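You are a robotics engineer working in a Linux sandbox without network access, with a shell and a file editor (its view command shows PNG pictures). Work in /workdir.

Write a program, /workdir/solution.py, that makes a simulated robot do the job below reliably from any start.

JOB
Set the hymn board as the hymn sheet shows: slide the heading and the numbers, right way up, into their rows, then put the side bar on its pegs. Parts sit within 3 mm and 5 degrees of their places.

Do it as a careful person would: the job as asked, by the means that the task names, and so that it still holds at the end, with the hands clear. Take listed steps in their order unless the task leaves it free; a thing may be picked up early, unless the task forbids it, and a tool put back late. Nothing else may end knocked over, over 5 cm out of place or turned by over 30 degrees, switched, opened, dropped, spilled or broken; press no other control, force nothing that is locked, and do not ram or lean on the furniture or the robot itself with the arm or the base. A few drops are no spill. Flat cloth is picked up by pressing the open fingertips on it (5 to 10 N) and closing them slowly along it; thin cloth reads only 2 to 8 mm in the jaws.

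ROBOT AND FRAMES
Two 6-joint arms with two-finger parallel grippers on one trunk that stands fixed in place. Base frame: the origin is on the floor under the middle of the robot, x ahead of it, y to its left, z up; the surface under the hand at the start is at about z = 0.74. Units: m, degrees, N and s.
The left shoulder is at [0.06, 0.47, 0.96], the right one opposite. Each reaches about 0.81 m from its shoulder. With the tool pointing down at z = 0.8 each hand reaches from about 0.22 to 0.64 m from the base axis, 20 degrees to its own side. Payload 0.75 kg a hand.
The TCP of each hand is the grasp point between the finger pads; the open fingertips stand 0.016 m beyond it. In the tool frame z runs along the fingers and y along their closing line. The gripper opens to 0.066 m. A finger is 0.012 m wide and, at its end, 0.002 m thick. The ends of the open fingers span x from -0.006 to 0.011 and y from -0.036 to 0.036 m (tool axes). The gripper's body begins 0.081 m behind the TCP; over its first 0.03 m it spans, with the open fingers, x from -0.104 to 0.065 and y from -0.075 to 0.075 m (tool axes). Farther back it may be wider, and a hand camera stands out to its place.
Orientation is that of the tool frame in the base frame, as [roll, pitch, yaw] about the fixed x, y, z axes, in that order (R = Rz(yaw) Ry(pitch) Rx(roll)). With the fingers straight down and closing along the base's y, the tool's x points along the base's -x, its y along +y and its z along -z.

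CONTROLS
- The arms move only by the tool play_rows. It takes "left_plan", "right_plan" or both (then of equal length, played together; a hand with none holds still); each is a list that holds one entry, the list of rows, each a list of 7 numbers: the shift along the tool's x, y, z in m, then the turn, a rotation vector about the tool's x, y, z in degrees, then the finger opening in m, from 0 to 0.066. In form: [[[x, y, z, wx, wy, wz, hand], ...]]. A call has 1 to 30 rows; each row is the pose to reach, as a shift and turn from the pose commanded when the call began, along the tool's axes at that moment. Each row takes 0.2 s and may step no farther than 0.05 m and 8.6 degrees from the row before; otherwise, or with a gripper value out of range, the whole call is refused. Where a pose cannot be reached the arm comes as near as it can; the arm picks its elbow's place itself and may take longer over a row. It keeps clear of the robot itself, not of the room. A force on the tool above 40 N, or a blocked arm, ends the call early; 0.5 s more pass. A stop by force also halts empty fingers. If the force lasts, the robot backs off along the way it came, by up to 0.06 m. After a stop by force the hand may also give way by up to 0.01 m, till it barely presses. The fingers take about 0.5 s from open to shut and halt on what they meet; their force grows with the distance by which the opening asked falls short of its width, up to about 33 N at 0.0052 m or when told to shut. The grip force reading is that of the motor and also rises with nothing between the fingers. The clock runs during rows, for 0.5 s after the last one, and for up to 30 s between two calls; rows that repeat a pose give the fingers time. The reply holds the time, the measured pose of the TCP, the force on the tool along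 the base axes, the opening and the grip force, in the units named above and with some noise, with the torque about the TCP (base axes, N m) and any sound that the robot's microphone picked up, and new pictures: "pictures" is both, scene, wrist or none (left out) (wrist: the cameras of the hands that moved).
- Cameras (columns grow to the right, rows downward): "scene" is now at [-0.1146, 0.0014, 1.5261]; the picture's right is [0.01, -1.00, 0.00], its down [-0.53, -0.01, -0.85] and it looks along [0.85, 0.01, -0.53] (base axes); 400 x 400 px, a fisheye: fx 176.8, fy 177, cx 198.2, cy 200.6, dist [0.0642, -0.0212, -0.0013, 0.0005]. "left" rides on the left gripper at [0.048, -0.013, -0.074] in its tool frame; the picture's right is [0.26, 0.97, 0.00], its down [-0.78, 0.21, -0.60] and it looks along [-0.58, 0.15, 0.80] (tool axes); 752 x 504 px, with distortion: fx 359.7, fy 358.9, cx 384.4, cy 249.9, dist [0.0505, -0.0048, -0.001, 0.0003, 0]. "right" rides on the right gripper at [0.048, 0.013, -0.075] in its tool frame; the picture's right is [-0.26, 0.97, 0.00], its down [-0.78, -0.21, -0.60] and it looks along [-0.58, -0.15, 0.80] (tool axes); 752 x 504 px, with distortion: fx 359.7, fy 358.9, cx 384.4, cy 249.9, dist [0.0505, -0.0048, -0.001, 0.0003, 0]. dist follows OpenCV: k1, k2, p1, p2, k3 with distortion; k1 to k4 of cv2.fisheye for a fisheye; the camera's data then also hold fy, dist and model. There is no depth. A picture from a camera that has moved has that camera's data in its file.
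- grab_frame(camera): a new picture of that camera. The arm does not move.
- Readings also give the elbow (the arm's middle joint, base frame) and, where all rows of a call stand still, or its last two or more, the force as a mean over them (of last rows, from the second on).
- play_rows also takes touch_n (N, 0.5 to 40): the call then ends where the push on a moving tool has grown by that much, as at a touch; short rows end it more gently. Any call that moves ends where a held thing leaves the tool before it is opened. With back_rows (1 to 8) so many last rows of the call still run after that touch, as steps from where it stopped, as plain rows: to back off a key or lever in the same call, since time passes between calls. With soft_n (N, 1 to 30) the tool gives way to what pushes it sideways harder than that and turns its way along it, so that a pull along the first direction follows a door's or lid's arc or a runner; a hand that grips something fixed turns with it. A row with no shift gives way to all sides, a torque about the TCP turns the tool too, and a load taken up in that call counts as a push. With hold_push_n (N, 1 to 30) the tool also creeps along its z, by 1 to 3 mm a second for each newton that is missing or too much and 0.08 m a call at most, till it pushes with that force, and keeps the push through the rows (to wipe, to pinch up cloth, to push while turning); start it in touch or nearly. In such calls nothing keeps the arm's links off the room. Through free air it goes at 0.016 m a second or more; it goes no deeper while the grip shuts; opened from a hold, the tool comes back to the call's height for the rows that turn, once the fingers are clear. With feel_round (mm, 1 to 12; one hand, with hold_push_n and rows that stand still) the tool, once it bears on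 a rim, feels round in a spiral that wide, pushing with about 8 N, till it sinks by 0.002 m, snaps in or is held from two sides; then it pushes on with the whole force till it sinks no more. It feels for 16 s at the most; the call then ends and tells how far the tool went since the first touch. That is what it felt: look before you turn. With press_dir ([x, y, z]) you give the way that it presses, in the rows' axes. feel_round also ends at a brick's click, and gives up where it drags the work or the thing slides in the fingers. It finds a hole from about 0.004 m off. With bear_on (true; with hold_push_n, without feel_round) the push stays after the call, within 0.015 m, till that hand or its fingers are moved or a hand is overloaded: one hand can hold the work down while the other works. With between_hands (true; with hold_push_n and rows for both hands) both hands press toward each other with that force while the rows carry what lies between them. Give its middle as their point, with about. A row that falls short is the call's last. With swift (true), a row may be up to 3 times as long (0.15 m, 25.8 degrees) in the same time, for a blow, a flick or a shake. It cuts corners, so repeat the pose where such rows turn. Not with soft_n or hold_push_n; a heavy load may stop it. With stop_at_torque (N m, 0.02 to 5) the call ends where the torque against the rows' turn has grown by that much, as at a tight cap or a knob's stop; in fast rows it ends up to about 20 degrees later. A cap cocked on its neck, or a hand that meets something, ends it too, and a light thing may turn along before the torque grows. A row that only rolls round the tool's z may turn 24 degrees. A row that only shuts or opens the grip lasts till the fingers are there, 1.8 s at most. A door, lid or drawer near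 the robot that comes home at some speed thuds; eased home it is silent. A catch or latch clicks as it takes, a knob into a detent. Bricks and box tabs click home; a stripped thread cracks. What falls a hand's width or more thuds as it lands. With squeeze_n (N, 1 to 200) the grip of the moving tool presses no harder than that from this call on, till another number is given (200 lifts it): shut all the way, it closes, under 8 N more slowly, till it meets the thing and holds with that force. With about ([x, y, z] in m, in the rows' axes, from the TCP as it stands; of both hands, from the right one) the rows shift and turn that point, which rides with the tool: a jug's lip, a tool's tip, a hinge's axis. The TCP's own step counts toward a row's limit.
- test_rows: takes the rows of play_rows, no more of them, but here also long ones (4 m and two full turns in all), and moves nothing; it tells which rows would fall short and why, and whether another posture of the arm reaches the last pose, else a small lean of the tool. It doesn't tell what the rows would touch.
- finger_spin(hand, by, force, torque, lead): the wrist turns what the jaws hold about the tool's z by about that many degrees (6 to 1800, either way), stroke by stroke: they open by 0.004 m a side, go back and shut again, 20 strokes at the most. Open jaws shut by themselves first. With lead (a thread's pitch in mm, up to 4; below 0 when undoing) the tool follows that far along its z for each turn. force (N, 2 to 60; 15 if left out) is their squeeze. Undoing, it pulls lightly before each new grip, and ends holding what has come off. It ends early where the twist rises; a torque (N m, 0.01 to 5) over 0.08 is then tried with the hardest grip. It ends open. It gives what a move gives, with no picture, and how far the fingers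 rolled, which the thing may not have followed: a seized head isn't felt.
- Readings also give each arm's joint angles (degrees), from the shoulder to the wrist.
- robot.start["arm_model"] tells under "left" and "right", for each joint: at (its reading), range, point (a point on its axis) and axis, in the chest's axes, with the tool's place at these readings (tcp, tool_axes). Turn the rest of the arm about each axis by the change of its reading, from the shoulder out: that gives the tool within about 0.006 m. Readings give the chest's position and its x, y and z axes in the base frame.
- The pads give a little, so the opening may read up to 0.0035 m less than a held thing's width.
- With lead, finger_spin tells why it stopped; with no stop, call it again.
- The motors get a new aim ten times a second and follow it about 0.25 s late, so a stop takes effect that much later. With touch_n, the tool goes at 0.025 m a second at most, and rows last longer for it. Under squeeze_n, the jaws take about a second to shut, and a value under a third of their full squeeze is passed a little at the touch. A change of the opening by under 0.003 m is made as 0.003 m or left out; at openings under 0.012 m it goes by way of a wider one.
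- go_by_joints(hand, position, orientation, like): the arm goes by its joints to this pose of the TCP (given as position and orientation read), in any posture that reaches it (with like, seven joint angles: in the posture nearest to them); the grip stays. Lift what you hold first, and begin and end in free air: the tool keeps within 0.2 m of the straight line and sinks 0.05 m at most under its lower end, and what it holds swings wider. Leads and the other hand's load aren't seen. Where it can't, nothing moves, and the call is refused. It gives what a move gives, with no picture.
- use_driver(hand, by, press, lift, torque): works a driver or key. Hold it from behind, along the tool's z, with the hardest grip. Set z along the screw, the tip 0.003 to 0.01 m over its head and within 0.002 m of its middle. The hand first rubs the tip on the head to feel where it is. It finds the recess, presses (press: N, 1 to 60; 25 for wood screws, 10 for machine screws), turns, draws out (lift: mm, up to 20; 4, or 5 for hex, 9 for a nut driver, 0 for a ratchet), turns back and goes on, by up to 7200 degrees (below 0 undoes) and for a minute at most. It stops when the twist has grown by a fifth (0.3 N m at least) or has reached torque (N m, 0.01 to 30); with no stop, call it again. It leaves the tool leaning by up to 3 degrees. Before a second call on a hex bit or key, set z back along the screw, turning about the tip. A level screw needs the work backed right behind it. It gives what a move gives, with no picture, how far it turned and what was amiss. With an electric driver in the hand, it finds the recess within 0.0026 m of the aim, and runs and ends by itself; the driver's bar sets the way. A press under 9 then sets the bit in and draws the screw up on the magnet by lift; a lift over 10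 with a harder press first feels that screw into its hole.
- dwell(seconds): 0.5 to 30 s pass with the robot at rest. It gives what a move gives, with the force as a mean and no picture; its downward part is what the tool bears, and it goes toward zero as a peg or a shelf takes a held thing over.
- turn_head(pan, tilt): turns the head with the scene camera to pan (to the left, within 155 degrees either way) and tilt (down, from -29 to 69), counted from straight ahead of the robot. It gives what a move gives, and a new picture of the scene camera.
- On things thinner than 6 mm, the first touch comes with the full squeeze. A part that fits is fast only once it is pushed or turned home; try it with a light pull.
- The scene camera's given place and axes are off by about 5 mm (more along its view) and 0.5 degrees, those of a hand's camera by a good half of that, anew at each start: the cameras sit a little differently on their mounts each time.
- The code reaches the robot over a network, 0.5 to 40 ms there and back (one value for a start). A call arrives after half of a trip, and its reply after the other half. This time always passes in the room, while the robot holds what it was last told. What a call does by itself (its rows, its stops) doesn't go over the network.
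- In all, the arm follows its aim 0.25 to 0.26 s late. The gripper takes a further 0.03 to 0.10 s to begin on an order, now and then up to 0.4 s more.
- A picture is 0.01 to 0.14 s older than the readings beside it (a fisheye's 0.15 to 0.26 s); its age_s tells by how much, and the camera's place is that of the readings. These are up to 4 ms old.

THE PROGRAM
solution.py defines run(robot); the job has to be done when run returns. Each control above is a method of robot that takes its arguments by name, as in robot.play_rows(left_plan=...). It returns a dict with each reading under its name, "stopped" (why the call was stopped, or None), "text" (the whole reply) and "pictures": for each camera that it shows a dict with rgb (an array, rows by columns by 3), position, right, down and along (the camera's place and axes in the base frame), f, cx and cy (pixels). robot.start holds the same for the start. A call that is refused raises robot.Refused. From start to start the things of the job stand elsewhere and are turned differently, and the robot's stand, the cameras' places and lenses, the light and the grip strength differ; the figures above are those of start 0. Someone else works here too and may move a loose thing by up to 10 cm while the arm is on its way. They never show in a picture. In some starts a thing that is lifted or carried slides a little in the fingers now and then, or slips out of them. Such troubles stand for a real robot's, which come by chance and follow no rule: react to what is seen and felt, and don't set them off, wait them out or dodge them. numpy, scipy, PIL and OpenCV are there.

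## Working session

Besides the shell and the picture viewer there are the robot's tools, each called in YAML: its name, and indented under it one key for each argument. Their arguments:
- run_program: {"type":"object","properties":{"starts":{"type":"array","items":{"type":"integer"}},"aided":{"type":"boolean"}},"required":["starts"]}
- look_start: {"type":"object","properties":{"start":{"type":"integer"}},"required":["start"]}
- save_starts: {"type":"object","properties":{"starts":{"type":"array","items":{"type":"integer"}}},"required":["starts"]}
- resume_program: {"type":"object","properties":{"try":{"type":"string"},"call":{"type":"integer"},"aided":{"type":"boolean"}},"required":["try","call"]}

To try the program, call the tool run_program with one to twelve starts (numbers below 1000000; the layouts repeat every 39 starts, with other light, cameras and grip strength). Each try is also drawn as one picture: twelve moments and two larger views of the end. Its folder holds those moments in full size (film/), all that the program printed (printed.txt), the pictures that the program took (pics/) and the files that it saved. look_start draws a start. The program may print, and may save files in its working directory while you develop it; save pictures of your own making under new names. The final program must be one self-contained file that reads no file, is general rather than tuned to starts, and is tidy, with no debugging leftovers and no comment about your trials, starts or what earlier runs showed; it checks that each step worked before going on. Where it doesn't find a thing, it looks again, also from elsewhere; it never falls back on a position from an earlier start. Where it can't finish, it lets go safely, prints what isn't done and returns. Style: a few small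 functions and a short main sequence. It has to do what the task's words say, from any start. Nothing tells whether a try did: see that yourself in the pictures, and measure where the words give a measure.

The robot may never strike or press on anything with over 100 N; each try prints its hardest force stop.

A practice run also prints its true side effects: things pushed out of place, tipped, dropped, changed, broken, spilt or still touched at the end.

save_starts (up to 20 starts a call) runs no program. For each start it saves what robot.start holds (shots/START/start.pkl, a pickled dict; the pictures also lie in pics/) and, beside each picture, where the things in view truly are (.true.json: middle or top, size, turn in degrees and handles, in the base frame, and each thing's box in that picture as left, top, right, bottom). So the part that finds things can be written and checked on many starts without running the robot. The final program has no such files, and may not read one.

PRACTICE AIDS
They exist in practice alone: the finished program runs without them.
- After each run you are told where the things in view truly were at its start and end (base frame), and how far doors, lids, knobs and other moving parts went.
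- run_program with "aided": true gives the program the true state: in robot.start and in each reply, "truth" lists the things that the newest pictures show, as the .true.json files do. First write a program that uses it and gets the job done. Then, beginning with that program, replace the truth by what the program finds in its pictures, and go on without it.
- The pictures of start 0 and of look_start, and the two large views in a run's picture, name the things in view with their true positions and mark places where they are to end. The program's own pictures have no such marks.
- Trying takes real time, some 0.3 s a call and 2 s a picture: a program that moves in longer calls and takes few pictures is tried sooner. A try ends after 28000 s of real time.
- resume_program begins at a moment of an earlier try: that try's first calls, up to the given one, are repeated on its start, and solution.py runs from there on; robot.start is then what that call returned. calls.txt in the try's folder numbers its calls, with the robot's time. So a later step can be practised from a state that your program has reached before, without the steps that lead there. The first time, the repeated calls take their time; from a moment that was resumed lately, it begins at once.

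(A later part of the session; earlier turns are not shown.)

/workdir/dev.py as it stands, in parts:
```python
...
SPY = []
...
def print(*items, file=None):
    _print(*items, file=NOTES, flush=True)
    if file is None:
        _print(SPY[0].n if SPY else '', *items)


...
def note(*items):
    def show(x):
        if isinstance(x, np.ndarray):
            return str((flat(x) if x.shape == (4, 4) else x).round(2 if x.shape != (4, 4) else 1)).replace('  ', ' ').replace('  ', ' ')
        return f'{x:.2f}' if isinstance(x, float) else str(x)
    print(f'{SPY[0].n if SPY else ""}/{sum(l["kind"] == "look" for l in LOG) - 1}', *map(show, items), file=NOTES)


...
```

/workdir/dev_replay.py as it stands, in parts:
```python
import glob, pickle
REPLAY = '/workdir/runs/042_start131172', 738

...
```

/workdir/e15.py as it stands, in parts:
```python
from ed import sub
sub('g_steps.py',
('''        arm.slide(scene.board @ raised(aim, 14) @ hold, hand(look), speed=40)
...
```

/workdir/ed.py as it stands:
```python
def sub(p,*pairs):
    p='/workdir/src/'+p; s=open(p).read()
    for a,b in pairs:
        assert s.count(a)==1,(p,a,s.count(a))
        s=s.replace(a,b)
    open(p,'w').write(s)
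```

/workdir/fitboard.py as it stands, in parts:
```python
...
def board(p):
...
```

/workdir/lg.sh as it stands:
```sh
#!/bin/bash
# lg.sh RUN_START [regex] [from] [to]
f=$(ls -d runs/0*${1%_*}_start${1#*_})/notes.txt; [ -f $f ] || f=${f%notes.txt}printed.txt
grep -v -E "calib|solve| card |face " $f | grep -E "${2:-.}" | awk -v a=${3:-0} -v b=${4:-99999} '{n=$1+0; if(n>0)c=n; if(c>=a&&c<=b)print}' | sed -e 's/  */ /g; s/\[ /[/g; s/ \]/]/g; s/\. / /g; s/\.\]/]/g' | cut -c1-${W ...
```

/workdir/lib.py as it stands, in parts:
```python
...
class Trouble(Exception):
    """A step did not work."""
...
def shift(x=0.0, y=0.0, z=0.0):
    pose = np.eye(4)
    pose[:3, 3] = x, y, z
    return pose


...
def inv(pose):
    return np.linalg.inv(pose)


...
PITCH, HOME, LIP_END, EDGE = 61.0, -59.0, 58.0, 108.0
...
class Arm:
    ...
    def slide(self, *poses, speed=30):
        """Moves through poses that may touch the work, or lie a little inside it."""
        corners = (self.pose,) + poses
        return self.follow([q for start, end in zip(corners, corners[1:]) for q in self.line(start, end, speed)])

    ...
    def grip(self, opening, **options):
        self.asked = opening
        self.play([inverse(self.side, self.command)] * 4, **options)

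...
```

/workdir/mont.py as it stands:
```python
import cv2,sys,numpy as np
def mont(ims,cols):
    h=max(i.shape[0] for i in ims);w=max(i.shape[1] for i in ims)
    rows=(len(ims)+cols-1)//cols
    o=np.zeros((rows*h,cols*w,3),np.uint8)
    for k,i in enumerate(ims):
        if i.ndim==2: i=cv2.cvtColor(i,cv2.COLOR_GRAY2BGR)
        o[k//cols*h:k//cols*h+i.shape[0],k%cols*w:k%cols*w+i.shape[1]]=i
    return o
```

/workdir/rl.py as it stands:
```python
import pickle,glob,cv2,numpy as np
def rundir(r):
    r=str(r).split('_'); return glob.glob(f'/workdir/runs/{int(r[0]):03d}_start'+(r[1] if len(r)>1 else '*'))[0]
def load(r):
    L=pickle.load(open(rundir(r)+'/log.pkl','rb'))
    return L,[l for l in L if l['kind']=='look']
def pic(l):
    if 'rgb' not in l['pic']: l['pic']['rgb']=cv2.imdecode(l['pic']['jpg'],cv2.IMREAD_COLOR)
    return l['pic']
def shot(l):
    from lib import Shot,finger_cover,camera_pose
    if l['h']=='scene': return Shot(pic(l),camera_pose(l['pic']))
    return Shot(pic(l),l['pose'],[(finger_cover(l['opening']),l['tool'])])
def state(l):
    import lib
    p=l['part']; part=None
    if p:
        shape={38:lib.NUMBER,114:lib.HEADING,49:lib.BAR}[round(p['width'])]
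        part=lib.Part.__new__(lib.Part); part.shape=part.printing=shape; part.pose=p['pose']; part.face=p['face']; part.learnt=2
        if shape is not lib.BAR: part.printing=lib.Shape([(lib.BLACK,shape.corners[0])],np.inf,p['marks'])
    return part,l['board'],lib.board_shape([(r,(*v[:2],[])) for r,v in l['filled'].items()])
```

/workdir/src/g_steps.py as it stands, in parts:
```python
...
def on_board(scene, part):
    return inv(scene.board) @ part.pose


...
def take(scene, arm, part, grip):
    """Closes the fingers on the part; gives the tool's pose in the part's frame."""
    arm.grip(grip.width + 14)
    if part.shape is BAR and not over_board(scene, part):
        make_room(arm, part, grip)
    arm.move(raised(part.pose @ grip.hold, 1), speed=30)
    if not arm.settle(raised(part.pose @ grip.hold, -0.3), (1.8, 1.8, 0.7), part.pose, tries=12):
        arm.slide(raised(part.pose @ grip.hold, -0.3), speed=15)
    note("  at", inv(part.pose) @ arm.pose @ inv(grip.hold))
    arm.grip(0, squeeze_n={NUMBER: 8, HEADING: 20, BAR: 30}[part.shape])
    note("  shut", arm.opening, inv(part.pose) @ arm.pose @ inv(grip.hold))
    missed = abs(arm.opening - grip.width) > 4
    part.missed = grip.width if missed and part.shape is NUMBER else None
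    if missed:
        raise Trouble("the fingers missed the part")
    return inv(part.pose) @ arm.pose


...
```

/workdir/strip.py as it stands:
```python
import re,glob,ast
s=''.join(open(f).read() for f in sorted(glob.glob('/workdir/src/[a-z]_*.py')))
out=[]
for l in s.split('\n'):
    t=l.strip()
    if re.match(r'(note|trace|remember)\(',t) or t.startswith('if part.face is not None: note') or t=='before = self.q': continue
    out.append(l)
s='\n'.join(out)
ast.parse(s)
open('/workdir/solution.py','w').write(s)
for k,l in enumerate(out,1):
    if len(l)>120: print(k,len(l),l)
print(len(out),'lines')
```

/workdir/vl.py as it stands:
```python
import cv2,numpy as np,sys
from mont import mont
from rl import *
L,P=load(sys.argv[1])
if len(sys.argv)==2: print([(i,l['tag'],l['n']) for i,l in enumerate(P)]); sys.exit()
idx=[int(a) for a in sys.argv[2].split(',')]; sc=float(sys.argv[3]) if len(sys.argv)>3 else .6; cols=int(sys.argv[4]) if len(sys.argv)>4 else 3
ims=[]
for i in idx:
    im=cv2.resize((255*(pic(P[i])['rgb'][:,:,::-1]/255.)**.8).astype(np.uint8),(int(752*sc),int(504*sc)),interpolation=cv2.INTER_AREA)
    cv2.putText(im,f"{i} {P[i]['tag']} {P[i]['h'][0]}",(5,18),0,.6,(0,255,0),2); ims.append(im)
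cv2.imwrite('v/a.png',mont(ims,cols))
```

resume_program:
  try: "042_start131172"
  call: 738

```text
start 131172: the program ran to its end; ended at 1814 s after 82 calls; force stops 0; side effects: none; picture: runs/045_start131172/film.png
truly, at the start (base frame, m): hymn board middle [0.451, -0.05, 0.754], turned -87.0 degrees; side bar middle [0.432, 0.355, 0.747], turned 83.0 degrees; number card middle [0.42, 0.146, 0.754], turned -89.0 degrees; number card middle [0.503, 0.212, 0.754], turned -92.0 degrees; number card middle [0.502, 0.144, 0.754], turned -92.0 degrees; number card middle [0.339, 0.215, 0.754], turned -93.0 degrees; number card middle [0.585, 0.211, 0.754], turned -90.0 degrees; number card middle [0.283, -0.317, 0.754], turned -90.0 degrees; number card middle [0.338, 0.147, 0.754], turned -91.0 degrees; number card middle [0.365, -0.314, 0.754], turned -87.0 degrees; number card middle [0.421, 0.214, 0.754], turned -91.0 degrees; number card middle [0.583, 0.143, 0.754], turned -92.0 degrees; number card middle [0.281, -0.249, 0.754], turned -88.0 degrees; number card middle [0.363, -0.246, 0.754], turned -86.0 degrees; heading card middle [0.47, -0.277, 0.754], turned -87.0 degrees; card rest middle [0.461, 0.179, 0.746], turned -91.0 degrees
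truly, at the end (base frame, m): hymn board middle [0.446, -0.06, 0.754], turned -86.0 degrees; side bar middle [0.431, -0.144, 0.759], turned 94.0 degrees; number card middle [0.303, -0.068, 0.754], turned -86.0 degrees; number card middle [0.306, -0.106, 0.754], turned -86.0 degrees; number card middle [0.489, -0.095, 0.754], turned -87.0 degrees; number card middle [0.367, -0.102, 0.754], turned -86.0 degrees; number card middle [0.425, -0.06, 0.754], turned -87.0 degrees; number card middle [0.428, -0.099, 0.754], turned -86.0 degrees; number card middle [0.362, -0.026, 0.754], turned -86.0 degrees; number card middle [0.364, -0.064, 0.754], turned -86.0 degrees; number card middle [0.422, -0.022, 0.754], turned -86.0 degrees; number card middle [0.301, -0.03, 0.754], turned -86.0 degrees; number card middle [0.483, -0.019, 0.754], turned -86.0 degrees; number card middle [0.486, -0.057, 0.754], turned -86.0 degrees; heading card middle [0.547, -0.053, 0.754], turned -86.0 degrees; folded teal t-shirt middle [0.408, 0.543, 0.791], turned -90.0 degrees
477 trying again: the left arm was stopped: stopped in row 1 (left hand): the held thing left the tool; the commanded pose is now the measured one
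494 trying again: the fingers missed the part
602 trying again: the right arm was stopped: stopped in row 19 (right hand): the held thing left the tool; the commanded pose is now the measured one
744 trying again: the part is wedged in the board
764 trying again: the right arm did not get where it was sent
```

```bash
cd /workdir && ls -d runs/04[3-5]*; W=130 ./lg.sh 45_131172 'trying|lifted|find|carry|miss|down|aim|SET| part |shut' 738 830 | cut -c1-100; python3 - <<'EOF'
import rl
L,K=rl.load('45_131172')
for l in L:
    if l['kind']=='call' and 756<=l['n']<=770 and 'right_position' in l['r']: print(l['n'],l['name'],l['r']['time'],l['r']['right_position'],l['r']['right_contact_force'])
EOF
```

```text
runs/043_start131172
runs/045_start131172
738/174 part 0.92 0.93 194 [83 -21.5 17.2 1 1.6 0.1] [-0.69 -0.13 1.11 0.81 1.32 0.33] [0.01 0.01 0.
738/174 miss [1.53 0.34 10.8]
740/174 lifted [1.94 2.32 10.31]
trying again: the part is wedged in the board
746/175 find [437.6 -135.4 752 0 0 -85.9] 0.81 328 [436.2 -141 756.4 1 -0.3 -85.9]
748/176 find [453.1 -50.9 740 0 0 -85.9] 0.67 1152 [453.1 -57.3 740.5 -0.1 -0.3 -86.2]
750/177 part 0.98 0.98 245 [83.1 -21 17 1.2 0.4 0.1] [0.62 1.52 1.54 0.06 0.4 -0.19] [0 -0.01 -0 0 -
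750/177 carry 49.00 1.00 right [90 -4 -0] [-0 -18.92] [84.5 -21.2 8 0 0 0]
752/178 part 0.94 0.95 219 [83.3 -21 17.4 1.3 0.1 -0] [0.24 0.07 0.45 0.09 -0.33 -0.14] [0.01 0.03 0
758/178 shut 48.60 [0.8 0.1 -0 -0.1 0.1 -0.3]
trying again: the right arm did not get where it was sent
769/179 find [436.7 -140.2 752 0 0 -85.9] 0.82 337 [435 -142.9 762.4 0.3 -9.9 -86.2]
771/180 find [451.5 -55.5 740 0 0 -85.9] 0.70 1131 [448.8 -65 740.5 -0.1 -0.2 -86.1]
773/181 part 0.85 0.87 220 [77.1 -17.7 22 0.1 -9.6 -0.1] [0.27 1.35 0.28 -0.31 0.08 -0.01] [-0.01 0.
773/181 carry 49.00 1.00 right [90 4 -0] [-0 -17.46] [84.5 -21.2 8 0 0 0]
775/182 part 0.83 0.86 194 [77.2 -17.4 22.7 -0 -9.7 -0] [0.2 0.32 0.69 -0.09 -0.11 0.02] [-0 0.01 0.
779/182 shut 48.60 [0.5 -0.1 -1 -0.3 -0.2 0.3]
781/183 part 0.80 0.84 173 [77.4 -19.3 55.7 -0.5 -10.8 -0] [0.13 0.14 -0.06 -0.04 -0.5 0.05] [-0 -0.
783/184 part 0.81 0.85 175 [84 -20.8 41.5 0 0.3 0.2] [-0.51 -0.07 -0.18 0.07 0.68 -0.04] [-0 -0.09 -
787/184 aim [0.3 -0.2 -0.8 0.1 -0.1 0.1]
788/184 down [0 -0.1 4.5 0.2 0 -0] [-2.3 -2.5 10.4]
789/184 down [-4.6 -0.1 4.6 0.5 0.3 -0] [1.7 3.4 13.9]
790/184 down [-1.1 0.9 4.8 0.1 0.2 -0.2] [-8.4 -7.4 9.2]
791/185 part 0.90 0.90 187 [83.2 -20.2 13.5 0.4 -0.6 -0.2] [-0.17 0.23 0.53 0.24 -0.73 -0.14] [-0 0.
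791/185 miss [1.72 1 6.05]
795/186 part 0.91 0.92 208 [83.3 -21.1 14.6 0.4 -2.4 -0.2] [0.18 -0.88 1.13 0.05 -1.87 0.03] [0 0.1 
795/186 carry 49.00 1.25 right [90 -20 -0] [-0 -21.67] [84.5 -21.2 8 0 0 0]
797/187 part 0.97 0.98 235 [82.9 -20.6 13.2 0.4 -0.3 -0.3] [-0.49 0.5 -1.36 -0.01 2.15 -0.07] [-0.01
801/187 shut 48.60 [0.6 -0.7 -1.1 -0.3 -0.3 -0.1]
803/188 part 0.92 0.93 138 [83.8 -22.7 43.5 0.3 -0.5 -0.7] [0.04 -0.83 -0.66 0.07 -0.22 0.03] [0.05 
804/189 part 0.89 0.91 135 [83.8 -22.6 43.4 0.3 -0.4 -0.7] [-0.01 -0.01 -0.02 -0 0.04 0] [0.06 0.05 
811/189 aim [-0.3 0.2 -0.1 -0.2 0.1 -0]
812/189 down [-0.3 -0.7 3 0.1 0.1 -0.2] [-4.6 -4.9 9.8]
813/189 down [-5.1 -0.5 3.5 0.2 0.3 0.1] [-0.3 3.8 11.2]
814/189 down [-1.4 -0.3 3.5 0.2 0.3 0.1] [-6 -5.2 9.3]
815/190 part 0.94 0.95 141 [83 -20.9 12.1 0.1 0.9 -0] [-0.19 0.32 0.84 0.04 0.46 -0.31] [-0.01 -0.05
815/190 miss [1.5 0.3 4.31]
819/191 part 0.96 0.97 227 [83.3 -20.6 12.7 0.3 0.1 -0.1] [0.28 0.29 0.55 0.17 -0.75 -0.11] [0.02 0.
819/191 SET bar [83.3 -20.6 12.7 0.3 0.1 -0.1]
756 play_rows 1692.8 [0.4151, -0.1387, 0.7805] [1.6, 1.4, -5.1]
757 play_rows 1693.9 [0.4153, -0.1389, 0.7819] [4.1, 3.0, -3.1]
758 play_rows 1695.5 [0.4153, -0.139, 0.782] [-2.1, -1.6, -1.2]
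759 play_rows 1696.8 [0.4104, -0.1426, 0.8039] [3.2, 3.4, -14.3]
760 go_by_joints 1697.6 [0.4103, -0.1425, 0.804] [-2.3, -1.7, -4.4]
761 play_rows 1698.9 [0.4107, -0.1421, 0.8057] [-0.8, -0.7, -11.5]
762 go_by_joints 1699.7 [0.4106, -0.142, 0.8057] [-1.9, -1.9, -4.5]
763 play_rows 1701.1 [0.4106, -0.142, 0.8057] [-1.3, -2.2, -5.3]
764 play_rows 1703.6 [0.4148, -0.1395, 0.7889] [-4.9, -3.9, 18.5]
765 play_rows 1705.2 [0.4157, -0.1398, 0.7819] [0.8, 1.4, 2.9]
766 play_rows 1706.7 [0.4153, -0.1405, 0.8128] [-0.3, 0.7, -5.1]
767 play_rows 1708.2 [0.415, -0.1392, 0.8136] [0.4, 0.4, -5.0]
768 play_rows 1710.6 [0.4644, -0.1553, 0.9593] [4.1, 3.2, -1.7]
770 play_rows 1715.8 [0.4606, -0.0719, 0.9435] [-7.3, -9.2, -2.3]
```

```bash
cd /workdir && cat > e16.py <<'EOF'
from ed import sub
sub('g_steps.py',
('''    if missed:
        raise Trouble("the fingers missed the part")
''','''    if part.missed and HOME + 12 < on_board(scene, part)[0, 3] < HOME + 36:
        # The board's fixed bar leaves no room for a finger, so the shut fingertips draw the card away from it.
        arm.slide(shift(*28 * scene.board[:2, 0], -2) @ part.pose @ grip.hold, speed=15)
        note("  drawn", inv(part.pose) @ arm.pose @ inv(grip.hold), arm.force)
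    if missed:
        raise Trouble("the fingers missed the part")
'''))
EOF
python3 e16.py; sed -i "s/042_start131172', 738/042_start93', 309/" dev_replay.py
cat > dev_stop.py <<'EOF'


_set_card = set_card
def set_card(scene, card, row):
    _set_card(scene, card, row)
    if SPY[0].n > REPLAY[1]:
        raise Trouble("end of the test")
EOF
./build.sh dev.py dev_replay.py dev_stop.py
```

```text
(no output)
```

save_starts:
  starts: [93]

```text
shots/93: start.pkl, pics/000_scene.true.json, pics/000_right.true.json, pics/000_left.true.json
```

resume_program:
  try: "042_start93"
  call: 309

```text
start 93: the program ran to its end; ended at 793 s after 71 calls; force stops 0; side effects: none; picture: runs/047_start93/film.png
truly, at the start (base frame, m): hymn board middle [0.451, -0.05, 0.754], turned -87.0 degrees; side bar middle [0.432, 0.355, 0.747], turned 83.0 degrees; number card middle [0.42, 0.146, 0.754], turned -89.0 degrees; number card middle [0.503, 0.212, 0.754], turned -92.0 degrees; number card middle [0.502, 0.144, 0.754], turned -92.0 degrees; number card middle [0.339, 0.215, 0.754], turned -93.0 degrees; number card middle [0.585, 0.211, 0.754], turned -90.0 degrees; number card middle [0.283, -0.317, 0.754], turned -90.0 degrees; number card middle [0.338, 0.147, 0.754], turned -91.0 degrees; number card middle [0.365, -0.314, 0.754], turned -87.0 degrees; number card middle [0.421, 0.214, 0.754], turned -91.0 degrees; number card middle [0.583, 0.143, 0.754], turned -92.0 degrees; number card middle [0.281, -0.249, 0.754], turned -88.0 degrees; number card middle [0.363, -0.246, 0.754], turned -86.0 degrees; heading card middle [0.47, -0.277, 0.754], turned -87.0 degrees; card rest middle [0.461, 0.179, 0.746], turned -91.0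 degrees
truly, at the end (base frame, m): hymn board middle [0.451, -0.049, 0.754], turned -87.0 degrees; side bar middle [0.432, 0.355, 0.747], turned 83.0 degrees; number card middle [0.42, 0.146, 0.754], turned -89.0 degrees; number card middle [0.503, 0.212, 0.754], turned -92.0 degrees; number card middle [0.494, -0.084, 0.754], turned -87.0 degrees; number card middle [0.339, 0.215, 0.754], turned -93.0 degrees; number card middle [0.432, -0.079, 0.754], turned -87.0 degrees; number card middle [0.283, -0.317, 0.754], turned -90.0 degrees; number card middle [0.338, 0.147, 0.754], turned -91.0 degrees; number card middle [0.365, -0.314, 0.754], turned -87.0 degrees; number card middle [0.429, -0.042, 0.754], turned -87.0 degrees; number card middle [0.583, 0.143, 0.754], turned -92.0 degrees; number card middle [0.488, -0.008, 0.754], turned -87.0 degrees; number card middle [0.491, -0.046, 0.754], turned -87.0 degrees; heading card middle [0.552, -0.042, 0.754], turned -87.0 degrees; folded teal t-shirt middle [0.408, 0.543, 0.791], turned -90.0 degrees
62 trying again: the right arm was stopped: stopped in row 9 (right hand): the held thing left the tool; the commanded pose is now the measured one
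293 trying again: the left arm was stopped: stopped in row 16 (left hand): the held thing left the tool; the commanded pose is now the measured one
310 trying again: the fingers missed the part
340 trying again: the fingers missed the part
379 Not done: row 3, row 4, row 5, the side bar. Reason: end of the test.
```

```bash
cd /workdir && ./lg.sh 47_93 'trying|drawn|carry|shut| at | part |SET' 305 380 | cut -c1-80; python3 vl.py 47_93 73,76,77,80 .5 4
```

```text
305/73 part 0.67 0.95 264 [-38.4 -89.7 14.6 -10.2 -0.2 -2.6] [-0.21 -0.28 -0.03 
308/73 at [-4.2 0.4 12.3 0.7 1.1 0.3]
309/73 shut 0.00 [-3.7 -0.8 5.1 0.6 0.8 0.1]
310/73 drawn [21.9 0.2 5 0.7 0.8 0.6] [4.2 8.6 -0.2]
trying again: the fingers missed the part
319/76 part 0.77 0.97 270 [-32.4 -88.6 15.3 -10 -0.3 0.8] [1.3 -1.02 2.91 -5.13 
319/76 carry 38.00 3.30 left [0 -26 -0] [-7.64 0] [-20 -112.7 16.5 0 0 0]
323/77 part 0.83 0.95 264 [-32.6 -88.8 14.8 -10 -0.3 0.8] [-0.18 -0.05 -0.57 -0.
338/77 at [4.8 2.2 9.7 0.8 -1.2 -0.7]
339/77 shut 0.00 [-2.8 10.4 4.2 0.5 -0.6 1]
340/77 drawn [22.9 12.7 4.3 0.4 -0.4 1.2] [-5.3 9.6 5.4]
trying again: the fingers missed the part
351/80 part 0.79 0.99 273 [-27.6 -90.3 15 -9.4 0.1 1.8] [1.45 -1.04 2.54 -4.8 0.
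351/80 carry 38.00 0.25 right [90 -12 -0] [-0 -5.32] [81 -21.2 10.5 0 0 0]
353/81 part 0.57 0.96 267 [-27.6 -90.9 14.8 -10.6 0.7 1.7] [0.01 -0.48 -0.27 -1.
355/81 at [1 0.3 -0.2 -0.3 -0.3 0.2]
356/81 shut 37.70 [0.9 0.4 -1 -0.2 -0.1 0]
358/82 part 0.67 0.96 265 [-27 -90.8 49.1 -10.4 0.7 2] [0.64 -0.17 0.58 0.11 0 -
360/83 part 0.81 0.96 266 [81.7 -20.5 31.9 0.5 -0.4 -0.3] [0.02 0.05 0.15 0.41 -
366/84 part 0.54 0.96 265 [80.7 -21.1 12.9 -0.6 0.3 -0.1] [-0.03 -0.34 -0.03 -0.
370/85 part 0.77 0.97 270 [80.8 -21.2 10.6 -1.6 -0.3 0.2] [0.13 -0.08 -2.35 -0.9
372/86 part 0.73 0.96 266 [81 -21 11.6 -0.3 -1.6 0.3] [0.27 0.18 1.02 1.3 -1.39 
379/87 part 0.71 0.98 272 [28.5 -21 11 -0.7 -0.7 -0.1] [-0.83 0.21 -1.02 -0.67 -
379/87 SET -21.20 47.54
```

View /workdir/v/a.png

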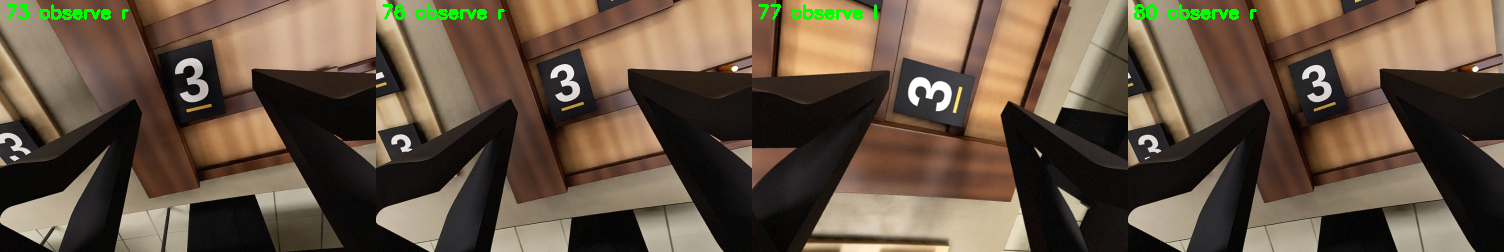

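```bash
cd /workdir && python3 strip.py && cp solution.py final_b.py && md5sum solution.py && wc -l solution.py && diff final_a.py solution.py; grep -n -E "note\(|trace\(|remember\(|open\(|pickle|REPLAY" solution.py; awk 'length>120' solution.py; python3 -m pyflakes solution.py 2>&1 | head; python3 -c "import solution"; rm -rf src_v9; cp -r src src_v9
```

```text
1452 lines
3fefab39972f205aa87ef1531aab191d  solution.py
1451 solution.py
210c210,211
< LOOSE, ROUGH, NEAR, CLOSE = (15, 15, 15, 6, 6, 5), (10, 10, 8, 3, 3, 3), (4, 4, 3, 3, 3, 3), (3, 3, 1.5, 0.5, 0.5, 1)
---
> FALLEN, LOOSE, ROUGH = (10, 10, 10, 12, 12, 6), (15, 15, 15, 6, 6, 5), (10, 10, 8, 3, 3, 3)
> NEAR, CLOSE = (4, 4, 3, 3, 3, 3), (3, 3, 1.5, 0.5, 0.5, 1)
430a432,437
>     def fit_leaning(self, shot, cover):
>         """The best fit of the print at any lean: from afar, a lean one way looks much like one the other way."""
>         guesses = [levelled(self.pose) @ twist([0, 0, 0, *lean]) for lean in grid((25, 25), 25).reshape(-1, 3)]
>         fits = [fit_round(shot, self.printing, guess, FALLEN, 5, 0.85, cover) for guess in guesses]
>         return max(fits, key=lambda fit: fit.count)
> 
997a1005,1008
>     def shunned(grip):
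>         sloping = abs((part.pose @ grip.hold)[2, 1]) > 0.33
>         return 4 * (sloping or grip.width == part.missed) + 0.25 * part.leans_tried.count(grip.lean)
> 
999,1000c1010
<     shunned = [4 * (grip.width == part.missed) + 0.25 * part.leans_tried.count(grip.lean) for grip in grips]
<     here = pick_costs(scene, grips, part.pose) + shunned
---
>     here = pick_costs(scene, grips, part.pose) + [shunned(grip) for grip in grips]
1109c1119,1123
<         fit, outline = part.fit(shot, part.pose, NEAR, 10, [(scene.model, raised(scene.board, -2))])
---
>         cover = [(scene.model, raised(scene.board, -2))]
>         fit, outline = part.fit(shot, part.pose, NEAR, 10, cover)
>         leaning = part.fit_leaning(shot, cover) if loose and part.shape is not BAR and fit.share < 0.8 else fit
>         if leaning.count > 1.25 * fit.count:
>             fit, outline = part.fit(shot, leaning.pose, NEAR, 0, cover)
1137,1139c1151,1153
< def take(scene, arm, part, grip):
<     """Looks at the part from close by and closes the fingers on it; gives the tool's pose in the part's frame."""
<     arm.asked = 66
---
> def approach(scene, arm, part, grip):
>     """Brings the open hand over the part for a close look; tells whether the part lies about as it seemed to."""
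>     arm.asked, expected = 66, part.pose
1141c1155
<     scene.go(arm, raised(part.pose @ grip.hold, 32))
---
>     scene.go(arm, raised(expected @ grip.hold, 32))
1142a1157,1161
>     return np.linalg.norm(untwist(inv(expected) @ part.pose)[3:]) < 12
> 
> 
> def take(scene, arm, part, grip):
>     """Closes the fingers on the part; gives the tool's pose in the part's frame."""
1151a1171,1173
>     if part.missed and HOME + 12 < on_board(scene, part)[0, 3] < HOME + 36:
>         # The board's fixed bar leaves no room for a finger, so the shut fingertips draw the card away from it.
>         arm.slide(shift(*28 * scene.board[:2, 0], -2) @ part.pose @ grip.hold, speed=15)
1192a1215
>         low = arm.pose
1193a1217,1220
>         if (hand(look) - arm.pose)[2, 3] > 7:
>             arm.slide(raised(low, -3), speed=15)
>             let_go(arm)
>             raise Trouble("the part is wedged in the board")
1201a1229,1230
>     if not approach(scene, arm, part, grip):
>         return
python3.13: No module named pyflakes
```

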